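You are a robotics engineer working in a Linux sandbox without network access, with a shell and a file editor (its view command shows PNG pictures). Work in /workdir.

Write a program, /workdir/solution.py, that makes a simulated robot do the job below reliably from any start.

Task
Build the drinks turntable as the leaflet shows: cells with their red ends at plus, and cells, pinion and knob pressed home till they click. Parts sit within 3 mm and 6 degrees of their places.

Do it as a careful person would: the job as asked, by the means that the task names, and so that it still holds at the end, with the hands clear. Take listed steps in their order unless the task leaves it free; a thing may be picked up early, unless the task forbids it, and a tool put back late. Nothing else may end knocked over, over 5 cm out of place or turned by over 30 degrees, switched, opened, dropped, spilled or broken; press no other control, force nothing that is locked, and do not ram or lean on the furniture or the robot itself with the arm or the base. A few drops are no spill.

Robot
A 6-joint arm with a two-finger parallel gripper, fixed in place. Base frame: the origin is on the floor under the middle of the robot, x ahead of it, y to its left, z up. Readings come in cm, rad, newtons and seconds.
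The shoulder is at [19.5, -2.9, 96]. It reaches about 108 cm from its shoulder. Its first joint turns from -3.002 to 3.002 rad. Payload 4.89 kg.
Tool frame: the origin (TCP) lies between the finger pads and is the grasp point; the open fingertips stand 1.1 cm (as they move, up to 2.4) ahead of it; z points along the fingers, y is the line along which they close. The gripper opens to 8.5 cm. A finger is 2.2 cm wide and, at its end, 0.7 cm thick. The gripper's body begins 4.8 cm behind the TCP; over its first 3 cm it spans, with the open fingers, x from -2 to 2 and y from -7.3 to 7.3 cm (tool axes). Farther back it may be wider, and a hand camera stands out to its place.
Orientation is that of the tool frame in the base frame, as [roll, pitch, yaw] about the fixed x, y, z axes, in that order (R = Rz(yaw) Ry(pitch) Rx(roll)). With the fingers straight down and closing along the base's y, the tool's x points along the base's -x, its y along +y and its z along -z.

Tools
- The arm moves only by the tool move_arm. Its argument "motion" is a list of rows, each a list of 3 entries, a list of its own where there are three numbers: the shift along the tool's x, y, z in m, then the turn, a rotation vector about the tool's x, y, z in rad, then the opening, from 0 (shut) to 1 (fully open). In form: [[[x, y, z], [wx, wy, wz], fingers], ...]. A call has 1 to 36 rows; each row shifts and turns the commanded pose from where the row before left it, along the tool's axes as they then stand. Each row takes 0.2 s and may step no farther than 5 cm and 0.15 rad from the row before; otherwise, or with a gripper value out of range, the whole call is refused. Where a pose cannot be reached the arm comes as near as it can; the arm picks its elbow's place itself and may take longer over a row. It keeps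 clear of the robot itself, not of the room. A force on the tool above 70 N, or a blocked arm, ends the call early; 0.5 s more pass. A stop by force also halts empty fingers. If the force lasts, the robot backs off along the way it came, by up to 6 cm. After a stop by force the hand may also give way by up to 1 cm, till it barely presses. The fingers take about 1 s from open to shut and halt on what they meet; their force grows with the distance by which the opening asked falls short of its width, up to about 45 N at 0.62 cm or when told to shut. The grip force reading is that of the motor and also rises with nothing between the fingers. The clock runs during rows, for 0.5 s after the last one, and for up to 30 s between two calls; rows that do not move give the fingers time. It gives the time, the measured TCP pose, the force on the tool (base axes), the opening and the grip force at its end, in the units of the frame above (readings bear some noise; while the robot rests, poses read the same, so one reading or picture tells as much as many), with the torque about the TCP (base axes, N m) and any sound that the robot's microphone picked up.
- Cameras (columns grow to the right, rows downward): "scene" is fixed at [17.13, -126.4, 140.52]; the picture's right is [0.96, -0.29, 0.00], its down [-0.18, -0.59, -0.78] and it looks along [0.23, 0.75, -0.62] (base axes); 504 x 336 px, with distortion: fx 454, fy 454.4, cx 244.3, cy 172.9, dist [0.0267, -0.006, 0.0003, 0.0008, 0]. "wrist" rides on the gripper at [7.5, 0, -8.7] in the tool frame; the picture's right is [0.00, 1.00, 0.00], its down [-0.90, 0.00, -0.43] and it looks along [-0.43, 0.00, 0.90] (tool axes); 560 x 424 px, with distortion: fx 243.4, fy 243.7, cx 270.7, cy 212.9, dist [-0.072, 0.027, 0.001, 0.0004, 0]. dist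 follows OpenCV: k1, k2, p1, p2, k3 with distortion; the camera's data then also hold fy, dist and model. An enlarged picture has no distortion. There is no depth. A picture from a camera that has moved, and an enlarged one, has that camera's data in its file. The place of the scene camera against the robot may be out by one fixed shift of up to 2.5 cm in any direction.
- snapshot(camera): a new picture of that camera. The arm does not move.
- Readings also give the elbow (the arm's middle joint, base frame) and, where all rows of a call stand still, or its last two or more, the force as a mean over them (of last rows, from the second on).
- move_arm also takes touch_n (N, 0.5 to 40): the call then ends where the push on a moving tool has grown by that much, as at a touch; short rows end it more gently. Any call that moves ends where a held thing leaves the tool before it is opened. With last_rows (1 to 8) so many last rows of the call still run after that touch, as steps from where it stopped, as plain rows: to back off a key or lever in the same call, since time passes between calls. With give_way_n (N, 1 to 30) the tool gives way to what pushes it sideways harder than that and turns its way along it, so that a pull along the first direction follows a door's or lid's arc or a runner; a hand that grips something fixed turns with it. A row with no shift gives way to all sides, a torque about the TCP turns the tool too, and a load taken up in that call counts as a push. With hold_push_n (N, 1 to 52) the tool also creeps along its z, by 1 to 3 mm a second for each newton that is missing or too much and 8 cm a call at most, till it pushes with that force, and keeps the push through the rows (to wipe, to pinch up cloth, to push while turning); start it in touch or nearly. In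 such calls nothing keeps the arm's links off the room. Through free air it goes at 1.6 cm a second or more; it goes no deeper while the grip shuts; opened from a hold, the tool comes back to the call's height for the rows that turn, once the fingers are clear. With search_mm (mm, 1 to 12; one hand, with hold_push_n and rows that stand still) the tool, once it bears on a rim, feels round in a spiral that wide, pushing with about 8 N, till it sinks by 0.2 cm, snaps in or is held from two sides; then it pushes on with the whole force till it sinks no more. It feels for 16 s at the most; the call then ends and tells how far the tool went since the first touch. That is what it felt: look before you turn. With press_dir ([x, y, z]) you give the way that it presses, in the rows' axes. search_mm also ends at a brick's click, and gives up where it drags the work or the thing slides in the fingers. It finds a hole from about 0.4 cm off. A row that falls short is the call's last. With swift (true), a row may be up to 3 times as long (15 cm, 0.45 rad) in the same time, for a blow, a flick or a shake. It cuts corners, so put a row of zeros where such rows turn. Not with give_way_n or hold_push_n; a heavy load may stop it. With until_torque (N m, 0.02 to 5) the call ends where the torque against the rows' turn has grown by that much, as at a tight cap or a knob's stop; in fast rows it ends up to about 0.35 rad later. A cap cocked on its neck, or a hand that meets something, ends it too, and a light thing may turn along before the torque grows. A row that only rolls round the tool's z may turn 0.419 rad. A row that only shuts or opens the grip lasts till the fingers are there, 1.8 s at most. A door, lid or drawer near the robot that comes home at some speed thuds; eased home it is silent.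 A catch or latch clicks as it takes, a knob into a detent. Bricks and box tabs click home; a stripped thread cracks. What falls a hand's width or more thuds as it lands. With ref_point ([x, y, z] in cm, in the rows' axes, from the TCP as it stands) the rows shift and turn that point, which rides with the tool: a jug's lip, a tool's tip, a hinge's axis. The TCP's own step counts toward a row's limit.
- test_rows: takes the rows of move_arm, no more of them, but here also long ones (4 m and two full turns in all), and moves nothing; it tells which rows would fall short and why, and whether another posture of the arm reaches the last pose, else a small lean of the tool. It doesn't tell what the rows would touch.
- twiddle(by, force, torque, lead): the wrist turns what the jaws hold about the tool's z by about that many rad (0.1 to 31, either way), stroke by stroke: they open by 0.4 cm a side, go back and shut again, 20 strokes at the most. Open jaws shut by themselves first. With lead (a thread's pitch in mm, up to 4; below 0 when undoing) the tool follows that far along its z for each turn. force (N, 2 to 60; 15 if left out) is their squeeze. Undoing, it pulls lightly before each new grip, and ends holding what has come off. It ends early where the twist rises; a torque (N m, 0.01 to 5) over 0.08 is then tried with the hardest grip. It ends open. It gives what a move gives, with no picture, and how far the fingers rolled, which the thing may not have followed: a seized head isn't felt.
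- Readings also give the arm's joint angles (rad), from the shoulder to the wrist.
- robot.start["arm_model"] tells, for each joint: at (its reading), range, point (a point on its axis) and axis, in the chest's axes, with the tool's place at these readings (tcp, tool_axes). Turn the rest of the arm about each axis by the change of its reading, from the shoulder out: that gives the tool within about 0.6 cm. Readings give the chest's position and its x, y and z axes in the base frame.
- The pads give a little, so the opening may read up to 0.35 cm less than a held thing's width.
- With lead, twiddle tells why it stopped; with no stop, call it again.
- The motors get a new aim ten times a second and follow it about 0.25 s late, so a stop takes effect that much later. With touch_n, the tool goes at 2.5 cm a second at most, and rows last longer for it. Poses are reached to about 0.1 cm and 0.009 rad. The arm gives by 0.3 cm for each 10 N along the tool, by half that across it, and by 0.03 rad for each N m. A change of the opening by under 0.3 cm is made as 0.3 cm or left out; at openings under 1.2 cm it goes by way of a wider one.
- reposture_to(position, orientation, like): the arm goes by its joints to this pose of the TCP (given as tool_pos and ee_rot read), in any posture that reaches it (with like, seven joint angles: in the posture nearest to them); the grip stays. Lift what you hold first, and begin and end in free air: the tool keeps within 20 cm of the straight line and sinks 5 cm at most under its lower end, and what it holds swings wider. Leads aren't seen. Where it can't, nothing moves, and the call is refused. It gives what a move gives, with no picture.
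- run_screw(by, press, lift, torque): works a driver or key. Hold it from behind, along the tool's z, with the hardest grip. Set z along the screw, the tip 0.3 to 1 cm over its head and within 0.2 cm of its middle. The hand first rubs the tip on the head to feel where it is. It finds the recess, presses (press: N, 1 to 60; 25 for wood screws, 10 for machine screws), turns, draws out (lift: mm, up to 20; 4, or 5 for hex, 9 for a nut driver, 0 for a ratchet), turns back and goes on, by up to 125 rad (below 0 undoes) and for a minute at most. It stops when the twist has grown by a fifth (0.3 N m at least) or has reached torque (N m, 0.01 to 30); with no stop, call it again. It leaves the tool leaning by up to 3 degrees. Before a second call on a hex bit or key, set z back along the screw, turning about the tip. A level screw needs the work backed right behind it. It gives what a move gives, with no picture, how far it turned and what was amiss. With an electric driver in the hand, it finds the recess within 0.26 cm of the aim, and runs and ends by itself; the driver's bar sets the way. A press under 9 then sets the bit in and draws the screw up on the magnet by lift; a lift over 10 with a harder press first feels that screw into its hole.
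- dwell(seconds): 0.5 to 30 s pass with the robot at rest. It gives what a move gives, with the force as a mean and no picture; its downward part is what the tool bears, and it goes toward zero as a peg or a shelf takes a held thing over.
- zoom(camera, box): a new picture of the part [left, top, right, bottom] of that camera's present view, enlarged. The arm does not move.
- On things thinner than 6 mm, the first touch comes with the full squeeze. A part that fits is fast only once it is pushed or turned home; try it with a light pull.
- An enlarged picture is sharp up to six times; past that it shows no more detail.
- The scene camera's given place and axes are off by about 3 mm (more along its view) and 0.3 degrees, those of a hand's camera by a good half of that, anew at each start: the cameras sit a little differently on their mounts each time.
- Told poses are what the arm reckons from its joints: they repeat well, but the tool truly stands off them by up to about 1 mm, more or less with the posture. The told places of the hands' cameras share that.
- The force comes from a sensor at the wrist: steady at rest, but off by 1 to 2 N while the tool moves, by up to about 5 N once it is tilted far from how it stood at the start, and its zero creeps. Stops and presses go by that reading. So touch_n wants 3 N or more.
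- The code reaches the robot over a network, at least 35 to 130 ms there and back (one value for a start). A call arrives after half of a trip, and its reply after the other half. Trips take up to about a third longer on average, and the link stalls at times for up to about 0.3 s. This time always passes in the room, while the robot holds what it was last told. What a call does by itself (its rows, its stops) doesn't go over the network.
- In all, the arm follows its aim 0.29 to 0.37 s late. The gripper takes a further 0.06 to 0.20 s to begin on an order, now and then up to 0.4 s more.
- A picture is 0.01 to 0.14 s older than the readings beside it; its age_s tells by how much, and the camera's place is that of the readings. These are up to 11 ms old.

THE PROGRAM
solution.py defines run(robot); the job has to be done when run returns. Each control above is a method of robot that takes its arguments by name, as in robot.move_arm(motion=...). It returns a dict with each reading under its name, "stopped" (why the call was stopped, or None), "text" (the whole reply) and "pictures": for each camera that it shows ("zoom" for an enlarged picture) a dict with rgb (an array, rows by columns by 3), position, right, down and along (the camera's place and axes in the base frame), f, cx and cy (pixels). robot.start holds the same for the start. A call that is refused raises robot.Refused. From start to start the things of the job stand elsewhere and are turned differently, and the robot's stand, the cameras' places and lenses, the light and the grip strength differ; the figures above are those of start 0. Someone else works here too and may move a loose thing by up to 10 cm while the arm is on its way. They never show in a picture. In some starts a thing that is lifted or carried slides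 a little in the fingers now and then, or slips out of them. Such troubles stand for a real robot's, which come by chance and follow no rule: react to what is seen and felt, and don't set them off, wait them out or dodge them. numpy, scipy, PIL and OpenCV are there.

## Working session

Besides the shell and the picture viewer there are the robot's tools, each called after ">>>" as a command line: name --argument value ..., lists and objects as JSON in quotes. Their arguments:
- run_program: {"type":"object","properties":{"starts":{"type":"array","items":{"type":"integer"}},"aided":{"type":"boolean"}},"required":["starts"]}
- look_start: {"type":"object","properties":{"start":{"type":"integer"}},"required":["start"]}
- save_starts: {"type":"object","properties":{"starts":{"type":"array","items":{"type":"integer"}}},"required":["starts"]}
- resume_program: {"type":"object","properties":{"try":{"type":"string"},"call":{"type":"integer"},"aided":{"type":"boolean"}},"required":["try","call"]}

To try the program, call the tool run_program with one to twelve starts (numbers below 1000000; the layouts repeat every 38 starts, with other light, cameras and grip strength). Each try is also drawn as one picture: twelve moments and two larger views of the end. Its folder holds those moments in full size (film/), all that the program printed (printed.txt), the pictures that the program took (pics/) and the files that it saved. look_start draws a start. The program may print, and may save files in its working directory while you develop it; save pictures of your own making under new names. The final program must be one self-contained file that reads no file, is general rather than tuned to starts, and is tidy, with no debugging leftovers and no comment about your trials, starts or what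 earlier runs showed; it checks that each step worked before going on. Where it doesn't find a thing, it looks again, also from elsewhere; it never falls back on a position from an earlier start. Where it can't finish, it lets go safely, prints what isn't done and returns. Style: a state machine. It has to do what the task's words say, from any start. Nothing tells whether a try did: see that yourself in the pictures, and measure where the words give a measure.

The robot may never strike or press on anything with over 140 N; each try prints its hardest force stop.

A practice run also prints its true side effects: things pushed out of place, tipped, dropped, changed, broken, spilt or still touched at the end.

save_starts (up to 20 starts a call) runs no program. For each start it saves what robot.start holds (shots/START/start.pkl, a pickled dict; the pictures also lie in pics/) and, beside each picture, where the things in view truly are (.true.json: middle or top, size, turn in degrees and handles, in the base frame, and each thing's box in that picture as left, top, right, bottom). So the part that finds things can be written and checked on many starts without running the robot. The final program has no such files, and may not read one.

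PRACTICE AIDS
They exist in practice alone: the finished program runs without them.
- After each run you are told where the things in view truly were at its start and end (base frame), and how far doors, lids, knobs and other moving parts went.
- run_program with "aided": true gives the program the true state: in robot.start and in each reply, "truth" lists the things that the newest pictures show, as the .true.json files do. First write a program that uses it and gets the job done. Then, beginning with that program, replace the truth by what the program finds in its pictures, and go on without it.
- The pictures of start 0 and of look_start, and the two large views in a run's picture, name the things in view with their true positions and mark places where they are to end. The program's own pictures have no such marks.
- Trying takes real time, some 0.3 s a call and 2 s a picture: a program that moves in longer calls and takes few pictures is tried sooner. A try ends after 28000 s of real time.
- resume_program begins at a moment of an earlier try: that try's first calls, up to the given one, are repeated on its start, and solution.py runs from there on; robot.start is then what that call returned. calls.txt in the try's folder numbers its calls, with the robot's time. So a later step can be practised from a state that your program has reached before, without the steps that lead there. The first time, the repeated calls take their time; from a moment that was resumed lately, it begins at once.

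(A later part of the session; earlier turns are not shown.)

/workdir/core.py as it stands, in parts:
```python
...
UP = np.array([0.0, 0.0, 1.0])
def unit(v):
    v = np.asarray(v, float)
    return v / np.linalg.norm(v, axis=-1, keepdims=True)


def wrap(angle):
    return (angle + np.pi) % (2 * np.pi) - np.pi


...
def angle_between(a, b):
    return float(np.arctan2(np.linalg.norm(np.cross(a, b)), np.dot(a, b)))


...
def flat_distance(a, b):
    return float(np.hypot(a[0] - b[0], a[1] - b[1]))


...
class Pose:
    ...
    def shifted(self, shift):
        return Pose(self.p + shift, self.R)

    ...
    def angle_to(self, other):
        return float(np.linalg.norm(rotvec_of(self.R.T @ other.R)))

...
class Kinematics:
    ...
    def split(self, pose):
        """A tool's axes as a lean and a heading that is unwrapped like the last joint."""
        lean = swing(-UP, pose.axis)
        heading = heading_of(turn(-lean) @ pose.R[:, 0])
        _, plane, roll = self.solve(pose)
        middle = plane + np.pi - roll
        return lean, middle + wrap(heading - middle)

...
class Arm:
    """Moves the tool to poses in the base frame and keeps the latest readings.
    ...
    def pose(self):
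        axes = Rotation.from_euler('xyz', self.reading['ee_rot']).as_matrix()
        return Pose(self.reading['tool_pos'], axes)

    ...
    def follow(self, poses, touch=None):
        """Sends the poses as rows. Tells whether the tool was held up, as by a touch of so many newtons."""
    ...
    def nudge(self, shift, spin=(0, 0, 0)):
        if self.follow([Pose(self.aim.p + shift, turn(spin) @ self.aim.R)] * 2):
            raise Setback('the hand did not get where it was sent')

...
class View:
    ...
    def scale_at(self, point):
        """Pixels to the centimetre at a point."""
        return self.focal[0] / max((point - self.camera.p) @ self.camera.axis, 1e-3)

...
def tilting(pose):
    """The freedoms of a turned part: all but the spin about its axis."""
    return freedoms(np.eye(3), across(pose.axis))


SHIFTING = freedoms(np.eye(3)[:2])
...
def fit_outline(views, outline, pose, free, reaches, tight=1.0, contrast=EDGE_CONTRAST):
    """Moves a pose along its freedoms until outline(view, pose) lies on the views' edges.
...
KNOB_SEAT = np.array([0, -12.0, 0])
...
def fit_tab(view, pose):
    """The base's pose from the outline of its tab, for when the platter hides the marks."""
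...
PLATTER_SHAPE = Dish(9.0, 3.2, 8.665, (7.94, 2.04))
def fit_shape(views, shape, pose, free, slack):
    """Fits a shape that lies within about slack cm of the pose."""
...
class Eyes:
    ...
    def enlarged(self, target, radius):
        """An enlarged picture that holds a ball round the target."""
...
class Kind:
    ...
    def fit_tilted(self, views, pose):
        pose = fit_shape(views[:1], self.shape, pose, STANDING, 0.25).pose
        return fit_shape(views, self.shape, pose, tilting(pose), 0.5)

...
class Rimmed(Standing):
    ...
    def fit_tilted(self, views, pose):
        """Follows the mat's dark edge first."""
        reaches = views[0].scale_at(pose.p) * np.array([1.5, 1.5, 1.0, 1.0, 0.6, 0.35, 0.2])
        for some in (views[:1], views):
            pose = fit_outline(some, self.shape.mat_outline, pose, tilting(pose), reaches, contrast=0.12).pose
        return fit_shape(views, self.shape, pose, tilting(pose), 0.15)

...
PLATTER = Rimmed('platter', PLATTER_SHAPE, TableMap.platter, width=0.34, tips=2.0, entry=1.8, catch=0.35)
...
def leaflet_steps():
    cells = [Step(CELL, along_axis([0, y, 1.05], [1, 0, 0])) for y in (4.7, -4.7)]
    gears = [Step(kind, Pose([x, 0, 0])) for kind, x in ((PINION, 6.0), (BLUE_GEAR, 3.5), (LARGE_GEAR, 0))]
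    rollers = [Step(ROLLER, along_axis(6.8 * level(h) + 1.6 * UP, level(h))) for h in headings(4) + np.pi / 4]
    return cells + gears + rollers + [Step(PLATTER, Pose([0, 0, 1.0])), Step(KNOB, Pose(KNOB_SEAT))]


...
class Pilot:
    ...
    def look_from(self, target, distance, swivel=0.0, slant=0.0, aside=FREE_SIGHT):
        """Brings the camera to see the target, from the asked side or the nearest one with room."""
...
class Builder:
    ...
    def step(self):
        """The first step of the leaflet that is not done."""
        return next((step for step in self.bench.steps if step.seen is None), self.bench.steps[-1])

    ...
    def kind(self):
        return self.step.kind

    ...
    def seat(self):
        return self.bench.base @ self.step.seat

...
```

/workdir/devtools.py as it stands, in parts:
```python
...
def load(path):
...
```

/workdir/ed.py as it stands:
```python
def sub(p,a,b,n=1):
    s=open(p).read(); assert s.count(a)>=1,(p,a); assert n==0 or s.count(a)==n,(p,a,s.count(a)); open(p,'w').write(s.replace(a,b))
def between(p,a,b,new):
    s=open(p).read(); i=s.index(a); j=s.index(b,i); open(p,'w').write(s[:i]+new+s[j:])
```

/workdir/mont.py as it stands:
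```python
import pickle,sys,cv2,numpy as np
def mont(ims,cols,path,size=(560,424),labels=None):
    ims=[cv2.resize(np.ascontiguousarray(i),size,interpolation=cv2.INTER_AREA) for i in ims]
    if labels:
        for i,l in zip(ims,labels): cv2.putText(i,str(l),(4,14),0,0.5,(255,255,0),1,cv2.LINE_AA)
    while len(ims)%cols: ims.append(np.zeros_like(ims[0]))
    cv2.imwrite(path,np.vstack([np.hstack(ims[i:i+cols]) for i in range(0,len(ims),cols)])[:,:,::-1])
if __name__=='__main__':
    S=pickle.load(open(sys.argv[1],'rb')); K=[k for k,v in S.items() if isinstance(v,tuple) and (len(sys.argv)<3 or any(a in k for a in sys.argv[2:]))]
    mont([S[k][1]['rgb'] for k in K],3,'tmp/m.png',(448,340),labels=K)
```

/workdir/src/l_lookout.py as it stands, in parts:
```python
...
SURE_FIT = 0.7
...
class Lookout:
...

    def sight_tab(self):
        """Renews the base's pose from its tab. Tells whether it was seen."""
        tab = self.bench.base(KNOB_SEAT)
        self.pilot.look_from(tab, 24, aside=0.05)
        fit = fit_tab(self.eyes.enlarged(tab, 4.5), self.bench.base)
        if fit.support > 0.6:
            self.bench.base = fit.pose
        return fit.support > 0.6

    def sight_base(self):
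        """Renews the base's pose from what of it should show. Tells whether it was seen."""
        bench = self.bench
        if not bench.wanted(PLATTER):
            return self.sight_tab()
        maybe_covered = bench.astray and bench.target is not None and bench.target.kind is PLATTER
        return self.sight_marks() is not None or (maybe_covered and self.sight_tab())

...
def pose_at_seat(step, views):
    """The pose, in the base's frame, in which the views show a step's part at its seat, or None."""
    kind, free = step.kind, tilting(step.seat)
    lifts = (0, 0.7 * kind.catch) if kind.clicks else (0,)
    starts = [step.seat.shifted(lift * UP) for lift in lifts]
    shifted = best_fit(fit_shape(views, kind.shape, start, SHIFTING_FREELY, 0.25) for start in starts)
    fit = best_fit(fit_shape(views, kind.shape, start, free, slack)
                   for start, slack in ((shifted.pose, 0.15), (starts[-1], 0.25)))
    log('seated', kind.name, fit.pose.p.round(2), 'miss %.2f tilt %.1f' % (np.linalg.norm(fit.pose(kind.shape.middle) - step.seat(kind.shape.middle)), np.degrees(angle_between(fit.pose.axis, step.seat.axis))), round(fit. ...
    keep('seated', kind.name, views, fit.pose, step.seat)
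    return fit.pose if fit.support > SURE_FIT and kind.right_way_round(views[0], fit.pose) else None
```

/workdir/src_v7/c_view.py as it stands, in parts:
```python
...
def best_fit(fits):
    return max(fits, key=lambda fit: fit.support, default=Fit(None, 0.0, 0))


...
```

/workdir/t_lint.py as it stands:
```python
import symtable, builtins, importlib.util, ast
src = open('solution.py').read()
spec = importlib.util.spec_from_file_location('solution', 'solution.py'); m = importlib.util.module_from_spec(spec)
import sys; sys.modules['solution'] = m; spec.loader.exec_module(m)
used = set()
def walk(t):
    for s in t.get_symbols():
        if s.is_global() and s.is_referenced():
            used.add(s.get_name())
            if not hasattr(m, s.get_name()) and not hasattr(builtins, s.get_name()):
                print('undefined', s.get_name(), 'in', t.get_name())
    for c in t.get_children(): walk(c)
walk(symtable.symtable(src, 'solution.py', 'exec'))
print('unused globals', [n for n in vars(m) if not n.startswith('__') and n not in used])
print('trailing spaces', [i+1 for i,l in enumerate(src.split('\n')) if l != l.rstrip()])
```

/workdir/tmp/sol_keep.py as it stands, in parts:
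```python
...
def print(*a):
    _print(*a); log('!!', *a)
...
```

View /workdir/tmp/m.png

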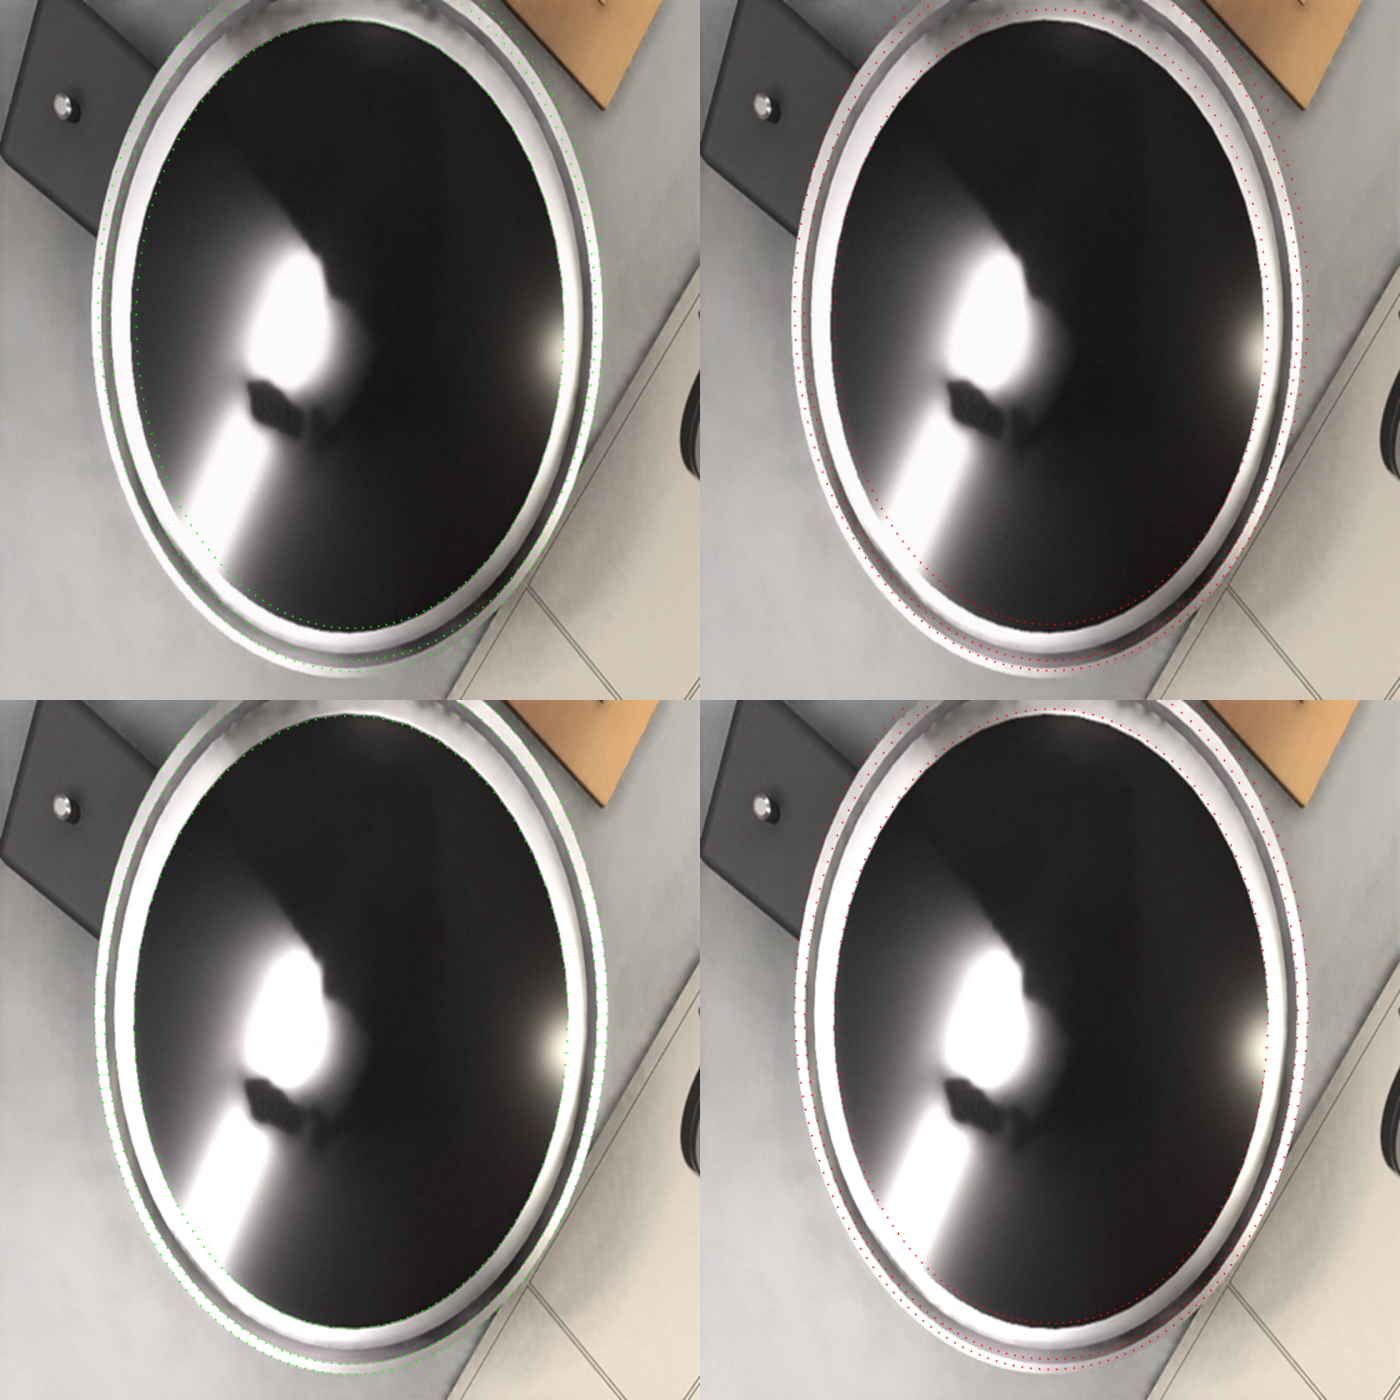

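```bash
cd /workdir && cat > t_tmp2.py <<'P'
from devtools import *
import glob, core; core.log=core.keep=lambda *a:None
st=leaflet_steps()[9]; S=PLATTER_SHAPE
for f in sorted(glob.glob('runs/04[2]_start*/save.pkl')+glob.glob('runs/03[6-8]_start*/save.pkl')):
  K=load(f)
  for k in K:
    if k[0]=='seated' and k[1]=='platter':
        v=k[2][0]; old=k[3]
        r=v.scale_at(st.seat.p)*np.array([0.6,0.6,0.35,0.2])
        p=fit_outline([v],S.mat_outline,st.seat,SHIFTING,r,contrast=0.12).pose
        a=fit_shape([v],S,p,tilting(st.seat),0.15)
        b=PLATTER.fit_tilted([v],st.seat)
        d=lambda p:((p(S.middle)-st.seat(S.middle)).round(2).tolist(),round(np.degrees(angle_between(p.axis,UP)),1))
        print(f.split('/')[1],'old',d(old),'mat',d(a.pose),round(a.support,2),'tilted',d(b.pose),round(b.support,2))
P
python3 t_tmp2.py
```

```text
036_start64 old ([0.07, -0.0, 0.02], np.float64(0.5)) mat ([0.07, -0.0, 0.02], np.float64(0.5)) 0.96 tilted ([0.07, -0.0, 0.02], np.float64(0.5)) 0.96
036_start65 old ([0.12, -0.02, -0.0], np.float64(0.4)) mat ([0.12, -0.02, -0.0], np.float64(0.4)) 0.97 tilted ([0.12, -0.02, -0.0], np.float64(0.3)) 0.97
036_start66 old ([0.06, 0.03, -0.01], np.float64(0.6)) mat ([0.06, 0.03, -0.01], np.float64(0.6)) 0.98 tilted ([0.06, 0.03, -0.01], np.float64(0.6)) 0.98
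036_start68 old ([0.07, -0.12, 0.02], np.float64(0.6)) mat ([0.07, -0.12, 0.02], np.float64(0.6)) 0.94 tilted ([0.07, -0.12, 0.03], np.float64(0.6)) 0.95
036_start69 old ([0.18, -0.1, 0.04], np.float64(0.4)) mat ([0.18, -0.1, 0.04], np.float64(0.4)) 0.97 tilted ([0.18, -0.1, 0.04], np.float64(0.4)) 0.97
036_start70 old ([-0.11, -0.15, 0.04], np.float64(0.4)) mat ([-0.11, -0.15, 0.04], np.float64(0.4)) 0.96 tilted ([-0.11, -0.15, 0.04], np.float64(0.4)) 0.97
036_start71 old ([0.03, 0.0, 0.03], np.float64(0.9)) mat ([0.03, 0.0, 0.03], np.float64(0.9)) 0.96 tilted ([0.03, 0.0, 0.03], np.float64(0.8)) 0.96
036_start72 old ([0.1, 0.09, 0.0], np.float64(0.5)) mat ([0.1, 0.09, 0.0], np.float64(0.5)) 0.86 tilted ([0.1, 0.09, 0.0], np.float64(0.5)) 0.86
036_start73 old ([-0.02, -0.21, 0.06], np.float64(0.5)) mat ([-0.02, -0.21, 0.06], np.float64(0.6)) 0.98 tilted ([-0.02, -0.21, 0.06], np.float64(0.6)) 0.98
036_start74 old ([-0.04, -0.0, 0.02], np.float64(0.2)) mat ([-0.04, -0.0, 0.02], np.float64(0.2)) 0.96 tilted ([-0.04, -0.0, 0.01], np.float64(0.2)) 0.96
036_start75 old ([0.1, 0.05, 0.04], np.float64(1.6)) mat ([0.1, 0.05, 0.04], np.float64(1.6)) 0.92 tilted ([0.1, 0.06, 0.04], np.float64(1.6)) 0.92
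037_start43 old ([0.01, 0.01, 0.03], np.float64(0.3)) mat ([0.01, 0.01, 0.03], np.float64(0.3)) 0.96 tilted ([0.01, 0.01, 0.03], np.float64(0.3)) 0.96
037_start67 old ([-0.07, -0.13, 0.01], np.float64(0.3)) mat ([-0.07, -0.13, 0.01], np.float64(0.3)) 0.95 tilted ([-0.07, -0.13, 0.01], np.float64(0.3)) 0.95
037_start76 old ([-0.02, 0.04, 0.04], np.float64(0.3)) mat ([-0.02, 0.04, 0.04], np.float64(0.3)) 0.88 tilted ([-0.02, 0.04, 0.04], np.float64(0.3)) 0.88
037_start77 old ([-0.06, 0.02, -0.01], np.float64(0.5)) mat ([-0.06, 0.02, -0.01], np.float64(0.5)) 0.82 tilted ([-0.06, 0.02, -0.01], np.float64(0.5)) 0.82
037_start78 old ([-0.11, -0.09, 0.01], np.float64(0.3)) mat ([-0.11, -0.09, 0.01], np.float64(0.3)) 0.95 tilted ([-0.11, -0.09, 0.01], np.float64(0.3)) 0.95
037_start79 old ([0.04, 0.06, 0.04], np.float64(0.3)) mat ([0.04, 0.06, 0.04], np.float64(0.3)) 0.92 tilted ([0.04, 0.06, 0.04], np.float64(0.3)) 0.91
037_start80 old ([0.02, 0.06, 0.0], np.float64(0.4)) mat ([0.02, 0.06, 0.0], np.float64(0.4)) 0.9 tilted ([0.02, 0.06, 0.01], np.float64(0.4)) 0.9
037_start81 old ([0.06, 0.11, 0.04], np.float64(0.2)) mat ([0.06, 0.11, 0.04], np.float64(0.2)) 0.93 tilted ([0.06, 0.11, 0.04], np.float64(0.2)) 0.93
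042_start107 old ([0.02, -0.17, -0.01], np.float64(0.8)) mat ([0.02, -0.17, -0.01], np.float64(0.8)) 0.98 tilted ([0.02, -0.17, -0.01], np.float64(0.8)) 0.98
042_start110 old ([-0.24, 0.06, -0.18], np.float64(13.7)) mat ([0.28, -0.0, -0.01], np.float64(0.4)) 0.94 tilted ([0.28, -0.0, -0.01], np.float64(0.4)) 0.94
042_start110 old ([0.12, 0.07, 0.04], np.float64(0.3)) mat ([0.12, 0.07, 0.04], np.float64(0.3)) 0.94 tilted ([0.12, 0.07, 0.04], np.float64(0.3)) 0.94
042_start43 old ([0.03, 0.06, 0.04], np.float64(0.3)) mat ([0.03, 0.06, 0.04], np.float64(0.3)) 0.96 tilted ([0.03, 0.06, 0.04], np.float64(0.3)) 0.97
042_start52 old ([0.08, 0.05, 0.01], np.float64(0.2)) mat ([0.08, 0.05, 0.01], np.float64(0.2)) 0.97 tilted ([0.08, 0.05, 0.01], np.float64(0.1)) 0.97
```

```bash
cd /workdir && awk '$2>690 && $2<700' runs/042_start52/calls.txt; grep calibrated runs/042_start52/log.txt runs/042_start110/log.txt; cat core.py > solution.py && cat >> solution.py <<'P'

def log(*a): pass
def keep(*a): pass
def run(robot):
    arm = Arm.__new__(Arm); arm.robot = robot; arm.reading = robot.start; arm.aim = arm.pose; arm.width = 0; arm.clicks = arm.bumps = 0
    class K:
        def can_reach(self, *a): return True
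    arm.kinematics = K()
    arm.nudge(0.12 * UP)
    home, zero = arm.aim, arm.force
    y = unit(home.R[:, 1] * [1, 1, 0])
    for side in (1, -1):
        out = []
        for d in np.arange(0.08, 0.7, 0.08):
            arm.follow([home.shifted(side * d * y)] * 3)
            f = (arm.force - zero) @ y
            out.append('%.2f:%.1f' % ((arm.pose.p - home.p) @ y, f))
            if abs(f) > 5: break
        print(side, *out)
        robot.snapshot(camera='wrist')
        arm.follow([home] * 3)
P
```

```text
491 690.8 s move_arm
492 692.0 s move_arm
493 693.2 s move_arm
494 694.4 s move_arm
495 695.6 s move_arm
496 697.0 s move_arm
497 698.6 s move_arm
runs/042_start52/log.txt:  34.6 calibrated [ 52.96 -62.31  76.84] -99.8 [ 7.68  0.04 -8.92] 0.45
runs/042_start110/log.txt:  33.8 calibrated [ 61.01 -60.26  76.91] -88.3 [ 7.66 -0.02 -8.9 ] 0.33
```

>>> resume_program --try "042_start52" --call 495

```text
start 52: the program ran to its end; ended at 714 s after 15 calls; force stops 0; side effects: tt platter is still touched; picture: runs/043_start52/film.png
truly, at the start (base frame, cm): turntable base middle [50.3, -61.8, 76.4], turned -100.0 degrees; large gear middle [35.4, -39.8, 75.2], turned 108.0 degrees; blue gear middle [34.2, -64.2, 75.0], turned -178.0 degrees; orange roller middle [44.3, -44.4, 75.5], turned 178.0 degrees; orange roller middle [49.7, -44.5, 75.5], turned -2.0 degrees; orange roller middle [55.5, -44.7, 75.5], turned 178.0 degrees; orange roller middle [61.1, -44.8, 75.5], turned 178.0 degrees; turntable platter middle [39.3, -86.3, 75.6], turned 12.0 degrees; brass pinion middle [33.9, -49.2, 75.0], turned -13.0 degrees; speed knob middle [29.2, -70.9, 75.0], turned 34.0 degrees; battery cell middle [50.8, -40.1, 75.2],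 turned -11.0 degrees; battery cell middle [67.9, -33.2, 74.7], turned 13.0 degrees
truly, at the end (base frame, cm): turntable base middle [50.3, -61.8, 76.4], turned -100.0 degrees; turntable platter middle [52.9, -62.4, 79.5], turned 11.0 degrees; speed knob middle [29.2, -70.9, 75.0], turned 34.0 degrees; leaflet middle [76.2, -64.8, 87.3], turned -88.0 degrees; carton front wall middle [41.5, -18.5, 74.1], turned to -0.0 degrees (shut 90.0, open 0.0); snow screen middle [37.2, -105.5, 75.1], turned -90.0 degrees; carton right front ear middle [51.5, -18.6, 74.1], turned to 0.0 degrees (shut 90.0, open 0.0)
truly, parts that move: carton inner wall turns from 90 (shut) to 0 (open) degrees: 0 at the start, 0 to 0 on the way, 0 at the end; carton wall top turns from 90 (shut) to 0 (open) degrees: 0 at the start, 0 to 0 on the way, 0 at the end; carton front wall turns from 90 (shut) to 0 (open) degrees: -0 at the start, -0 to -0 on the way, -0 at the end; carton right front ear turns from 90 (shut) to 0 (open) degrees: 0 at the start, 0 to 0 on the way, 0 at the end; carton left front ear turns from 90 (shut) to 0 (open) degrees: 0 at the start, 0 to 0 on the way, 0 at the end
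1 0.12:-0.0 0.20:-0.9 0.22:-4.0 0.22:-4.0 0.23:-6.4
-1 0.05:-0.0 -0.07:1.2 -0.09:2.8 -0.11:4.2 -0.14:6.5
```

```bash
cd /workdir && sed -n 1,171p src/d_base.py; grep -n "^SLIDING\|^SHIFTING\|^STANDING\|def freedoms\|def tilting" -A3 src/c_view.py src/a_geometry.py | head -50
```

```text
# ---------------------------------------------------------------- the turntable's base
# Its frame: the origin is the middle of the deck, x points to the plus marks, -y along the tab.

DECK_HEIGHT = 2.8
DECK_RADIUS = 9.0
TAB_HALF_WIDTH = 2.6
TAB_END = 14.2
MARK_X, MARK_Y = 2.08, 6.71
KNOB_SEAT = np.array([0, -12.0, 0])


def flat_pose(p, heading):
    return Pose(p, turn(heading * UP))


@functools.cache
def marks_outline():
    long, short = 0.52, 0.135
    arm = np.array([[short, -short, 0], [long, -short, 0], [long, short, 0], [short, short, 0]])
    plus = joined(polygon_outline(arm @ turn(k * np.pi / 2 * UP).T, 0.08, 0.06) for k in range(4))
    minus = polygon_outline([[-0.51, -0.125, 0], [0.51, -0.125, 0], [0.51, 0.125, 0],
                             [-0.51, 0.125, 0], [-0.51, -0.125, 0]], 0.08, 0.06)
    return joined((points + [side * MARK_X, end * MARK_Y, 0], tangents)
                  for side, (points, tangents) in ((1, plus), (-1, minus)) for end in (1, -1))


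def silhouette(view, pose, points, tangents):
    """Edges of the base against the table: its foot on the camera's side, its top beyond."""
    facing = np.sum(np.cross(tangents, UP) * (pose.inverse()(view.camera.p) - points), axis=1) > 0
    return points + np.where(facing, -DECK_HEIGHT + 0.05, -0.1)[:, None] * UP, tangents


def tab_silhouette(view, pose):
    w = TAB_HALF_WIDTH
    corners = [[-w, -9.5, 0], [-w, -TAB_END, 0], [w, -TAB_END, 0], [w, -9.5, 0]]
    return silhouette(view, pose, *polygon_outline(corners, 0.2, 0.5))


def base_silhouette(view, pose):
    points, tangents = circle_outline(DECK_RADIUS - 0.03, 0, 0.5)
    beside_tab = (points[:, 1] > 0) | (np.abs(points[:, 0]) > TAB_HALF_WIDTH + 0.8)
    return joined([silhouette(view, pose, points[beside_tab], tangents[beside_tab]), tab_silhouette(view, pose)])


@functools.cache
def base_points():
    """Points on the tops of the deck, the tab and all that stands on them."""
    def top(x0, x1, y0, y1, z, spacing=0.3):
        x, y = np.meshgrid(*(np.linspace(a, b, int((b - a) / spacing) + 2) for a, b in ((x0, x1), (y0, y1))))
        return np.column_stack([x.ravel(), y.ravel(), np.full(x.size, z)])

    deck = top(-9, 9, -9, 9, 0, 0.7)
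    tops = [deck[np.hypot(deck[:, 0], deck[:, 1]) < DECK_RADIUS],
            top(-TAB_HALF_WIDTH, TAB_HALF_WIDTH, -TAB_END, -8.5, 0, 0.7)]
    holder = np.vstack([top(1.6, 2.2, 3.65, 5.75, 1.1), top(2.6, 2.8, 4.2, 5.2, 1.65)])
    tops += [holder * [x, y, 1] for x in (1, -1) for y in (1, -1)]
    fork = np.vstack([top(5.67, 6.02, -0.73, 0.73, 2.07), top(7.56, 7.91, -0.73, 0.73, 2.07)])
    tops += [fork @ turn((heading + np.pi / 4) * UP).T for heading in headings(4)]
    shafts = ((0, 0, 0.39, 1.92), (3.5, 0, 0.3, 1.4), (6, 0, 0.25, 1.18), (0, -12, 0.3, 1.08))
    return np.vstack(tops + [top(x - r, x + r, y - r, y + r, z) for x, y, r, z in shafts])


def grid(centre, half, spacing):
    """Points (rows, columns, 3) on a level square round a centre."""
    steps = np.arange(-half, half + spacing / 2, spacing)
    x, y = np.meshgrid(steps, steps, indexing='ij')
    return np.asarray(centre, float) + np.stack([x, y, np.zeros_like(x)], -1)


def strongest(points, scores, apart, count):
    """The best-scoring points that lie at least a given distance apart."""
    scores, picked = scores.copy(), []
    while len(picked) < count and len(scores) and scores.max() > 0:
        best = np.argmax(scores)
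        picked.append((points[best], float(scores[best])))
        scores[np.linalg.norm(points[:, :2] - points[best, :2], axis=1) < apart] = 0
    return picked


def dark_disc_scores(view, centres, radius, height, margin):
    """How well a dark disc whose top lies at each of the centres stands out from its ground."""
    scores = np.zeros(len(centres))
    normals = np.array([level(a) for a in headings(32)])
    seen = np.nonzero(view.inside(view.project(centres)))[0]
    for part in np.array_split(seen, len(seen) // 8000 + 1) if len(seen) else []:
        c = centres[part, None]
        facing = np.sum((view.camera.p - c) * normals, axis=2) > radius
        drop = facing[..., None] * height * UP
        outer = view.project(c - drop + normals * (radius + margin))
        inner = view.project(c - drop + normals * (radius - margin))
        ground = view.sample(outer, view.brightness)
        step = np.minimum(ground - view.sample(inner, view.brightness),
                          ground - view.sample(view.project(c + normals * 0.7 * radius), view.brightness))
        scores[part] = np.mean(np.clip(step / 0.4, -0.5, 1) * view.inside(outer), axis=1)
    return scores


def tab_heading(view, centre):
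    """The base's heading from where its dark tab sticks out, and how clearly it does."""
    axes = np.array([turn(heading * UP) for heading in headings(180)])

    def tone(xs, ys):
        points = np.array([[x, y, 0] for x in xs for y in ys])
        return view.sample(view.project(centre + np.einsum('hij,nj->hni', axes, points)), view.brightness)

    tab = np.quantile(tone((-2, -1, 1, 2), (-10, -11, -12.5, -13.5)), 0.8, axis=1)
    beside = np.mean(tone((-6, -4.5, -3.4, 3.4, 4.5, 6), (-10.5, -12, -13.5)), axis=1)
    best = np.argmax(beside - tab)
    return headings(180)[best], float((beside - tab)[best])


def base_candidates(view, centres, spacing):
    """Rough poses of the base in a picture, the likeliest first."""
    scores = dark_disc_scores(view, centres, DECK_RADIUS, DECK_HEIGHT, max(0.5, 0.8 * spacing))
    found = []
    for centre, score in strongest(centres, scores, 8, 5):
        heading, clearness = tab_heading(view, centre)
        if score > 0.35:
            found.append((score + np.clip(clearness, 0, 0.4), flat_pose(centre, heading)))
    return [pose for _, pose in sorted(found, key=lambda item: -item[0])]


def lightness_of_marks(view, pose, shifts, every=1):
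    """For each shift of the base, how much lighter than the deck the marks are at their edges."""
    points, tangents = (column[::every] for column in marks_outline())
    inner, outer = (view.project(pose(points + out * np.cross(tangents, UP)) + shifts[:, None])
                    for out in (-0.09, 0.15))
    return view.sample(inner, view.tones[..., 0]) - view.sample(outer, view.tones[..., 0])


def refit_marks(view, pose, free=SHIFTING, tight=1.5):
    """The base's pose, moved onto those of its marks that show. Only light marks support it."""
    reach = 0.22 * view.scale_at(pose.p)
    fit = fit_outline([view], lambda *_: marks_outline(), pose, free, [reach, reach / 2, 2.5, 2], tight)
    points = fit.pose(marks_outline()[0])
    shown = view.inside(view.project(points), 3) & ~view.behind_fingers(points)
    lighter = lightness_of_marks(view, fit.pose, np.zeros((1, 3)))[0] > 0.12
    return Fit(fit.pose, min(fit.support, lighter[shown].sum() / max(shown.sum(), 1)), fit.count)


def fit_marks(view, pose):
    """The base's exact pose from the plus and minus marks on its deck, sought close to the given one first."""
    fit, sight = Fit(pose, 0.0, 0), unit(view.camera.p - pose.p)
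    for slack, lift in ((0.6, 0), (1.5, 0), (1.5, 0.6), (1.5, -0.6), (0.6, 1.2), (0.6, -1.2)):
        shifts = grid([0, 0, 0], slack, 0.06).reshape(-1, 3)
        guesses = [pose.turned(spin * UP, pose.p).shifted(lift * sight) for spin in np.arange(-0.07, 0.071, 0.00875)]
        scores = np.array([np.clip(lightness_of_marks(view, guess, shifts, 3), -0.25, 0.25).mean(axis=1)
                           for guess in guesses])
        spin, shift = np.unravel_index(scores.argmax(), scores.shape)
        fit = best_fit([fit, refit_marks(view, guesses[spin].shifted(shifts[shift]), STANDING, 1.0)])
        if fit.support > 0.8:
            break
    return fit


def fit_tab(view, pose):
    """The base's pose from the outline of its tab, for when the platter hides the marks."""
    tab = pose(KNOB_SEAT)
    guesses = [pose.turned(spin * UP, tab) for spin in np.arange(-0.15, 0.16, 0.03)]
    pose = slide_outline(view, tab_silhouette, guesses, 1.5)[0]
    scale = view.scale_at(tab)
    return fit_outline([view], tab_silhouette, pose, SLIDING, [0.2 * scale, 0.12 * scale, 4, 4], 0.06 * scale)


def refit_knob_shaft(view, pose):
    """The base's pose, shifted onto the bright bevel of the knob's shaft."""
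    bevel = joined([circle_outline(0.3, 0.97, 0.04), circle_outline(0.2, 1.08, 0.04)])
    shaft = slide_outline(view, lambda *_: bevel, [pose @ Pose(KNOB_SEAT)], 0.3)[0]
    scale = view.scale_at(shaft.p)
    fit = fit_outline([view], lambda *_: bevel, shaft, SHIFTING, [0.04 * scale, 0.03 * scale, 2, 2], 1.5)
    return Fit(fit.pose @ Pose(-KNOB_SEAT), fit.support, fit.count)
src/c_view.py:175:def freedoms(shifts=(), turns=(), lever=(0, 0, 0)):
src/c_view.py-176-    """The small motions that a fit may use, as rows of a shift and a turn.
src/c_view.py-177-
src/c_view.py-178-    lever: from the point that the turns are about to the pose's place.
--
src/c_view.py:183:def tilting(pose):
src/c_view.py-184-    """The freedoms of a turned part: all but the spin about its axis."""
src/c_view.py-185-    return freedoms(np.eye(3), across(pose.axis))
src/c_view.py-186-
--
src/c_view.py:188:SHIFTING = freedoms(np.eye(3)[:2])
src/c_view.py:189:SHIFTING_FREELY = freedoms(np.eye(3))
src/c_view.py:190:SLIDING = freedoms(np.eye(3)[:2], [UP])
src/c_view.py:191:STANDING = freedoms(np.eye(3), [UP])
src/c_view.py-192-
src/c_view.py-193-
src/c_view.py-194-@dataclass
```

```bash
cd /workdir && python3 - <<'P'
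from ed import *
p='src/l_lookout.py'
between(p,'    def sight_tab(self):','    def sight_base(self):','''    def sight_tab(self):
        """Tells whether the base's tab is seen. Renews the base's pose from it, if that has plainly changed."""
        base = self.bench.base
        tab = base(KNOB_SEAT)
        self.pilot.look_from(tab, 24, aside=0.05)
        fit = fit_tab(self.eyes.enlarged(tab, 4.5), base)
        log('tab', round(fit.support, 2), (fit.pose(KNOB_SEAT) - tab).round(2), round(wrap(fit.pose.heading - base.heading), 3))
        if fit.support > 0.6 and (flat_distance(fit.pose(KNOB_SEAT), tab) > 0.15 or base.angle_to(fit.pose) > 0.02):
            self.bench.base = fit.pose
        return fit.support > 0.6

''')
sub(p,'''(starts[-1], 0.25)))
''','''(starts[-1], 0.25)))
    if fit.support <= SURE_FIT:
        fit = best_fit([fit, kind.fit_tilted(views, step.seat)])
''')
P
sh mk.sh; python3 t_lint.py | grep -v "in top"; sed -n 186,262p src/c_view.py
```

```text
unused globals ['run', '_time']
trailing spaces []


SHIFTING = freedoms(np.eye(3)[:2])
SHIFTING_FREELY = freedoms(np.eye(3))
SLIDING = freedoms(np.eye(3)[:2], [UP])
STANDING = freedoms(np.eye(3), [UP])


@dataclass
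class Fit:
    pose: Pose
    support: float
    count: int


def best_fit(fits):
    return max(fits, key=lambda fit: fit.support, default=Fit(None, 0.0, 0))


def fit_outline(views, outline, pose, free, reaches, tight=1.0, contrast=EDGE_CONTRAST):
    """Moves a pose along its freedoms until outline(view, pose) lies on the views' edges.

    The support is the share of the outline that ends within tight pixels of an edge.
    """
    support, count = 0.0, 0
    for reach in reaches:
        rates, offsets, weights = [], [], []
        for view in views:
            points, pixels, normals = drawn(view, pose, *outline(view, pose))
            if len(points) == 0:
                continue
            offset, weight = nearest_edges(view, pixels, normals, reach, contrast)
            moved = [view.project(nudged(pose, 1e-4 * f)(points)) - pixels for f in free]
            rates.append(np.einsum('fnk,nk->nf', np.array(moved), normals) / 1e-4)
            offsets.append(offset)
            weights.append(weight)
        if sum(map(len, offsets)) < 12:
            return Fit(pose, 0.0, 0)
        rates, offsets, weights = np.vstack(rates), np.concatenate(offsets), np.concatenate(weights)
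        step = np.zeros(len(free))
        for spread in max(0.2 * reach, 0.5) * np.array([3, 2, 1.4, 1, 1, 1]):
            w = weights / (1 + ((offsets - rates @ step) / spread) ** 2) ** 2
            normal = rates.T @ (rates * w[:, None])
            damping = 1e-3 * np.diag(np.diag(normal)) + 10 * np.eye(len(free))
            step = np.linalg.solve(normal + damping, rates.T @ (w * offsets))
        pose = nudged(pose, step @ free)
        count = len(offsets)
        support = float(np.mean((np.abs(offsets - rates @ step) < tight) & (weights > 0)))
    return Fit(pose, support, count)


def edge_maps(view, blur):
    """For each of eight directions, how clearly an edge runs across it at each pixel."""
    tones = cv2.GaussianBlur(view.tones, (0, 0), blur)
    gx, gy = cv2.Sobel(tones, -1, 1, 0) / 8, cv2.Sobel(tones, -1, 0, 1) / 8
    strengths = np.array([np.sqrt(np.mean((gx * np.cos(a) + gy * np.sin(a)) ** 2, axis=2))
                          for a in np.arange(8, dtype=np.float32) * np.float32(np.pi / 8)])
    crosswise = np.roll(strengths, 4, axis=0)
    return (strengths - crosswise) / (strengths + crosswise + 0.06 / np.hypot(blur, 1))


def slide_outline(view, outline, poses, slack):
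    """Slides each pose up to slack cm sideways till its outline meets edges; the best come first."""
    view = view.shrunk(max(1.0, slack * view.scale_at(poses[0].p) / 20))
    reach = int(slack * view.scale_at(poses[0].p)) + 1
    maps = np.pad(edge_maps(view, 1.2), ((0, 0), (reach, reach), (reach, reach)))
    results = []
    for pose in poses:
        _, pixels, normals = drawn(view, pose, *outline(view, pose))
        directions = np.round(np.arctan2(normals[:, 1], normals[:, 0]) * 8 / np.pi).astype(int) % 8
        total = np.zeros((2 * reach + 1, 2 * reach + 1), np.float32)
        for (u, v), direction in zip(np.round(pixels).astype(int), directions):
            total += maps[direction, v:v + 2 * reach + 1, u:u + 2 * reach + 1]
        row, column = np.unravel_index(np.argmax(total), total.shape)
        pixel = view.project(pose.p) + [column - reach, row - reach]
        results.append((float(total.max()) / (len(pixels) + 10), Pose(view.on_plane(pixel, pose.p[2]), pose.R)))
    return [pose for _, pose in sorted(results, key=lambda item: -item[0])]
```

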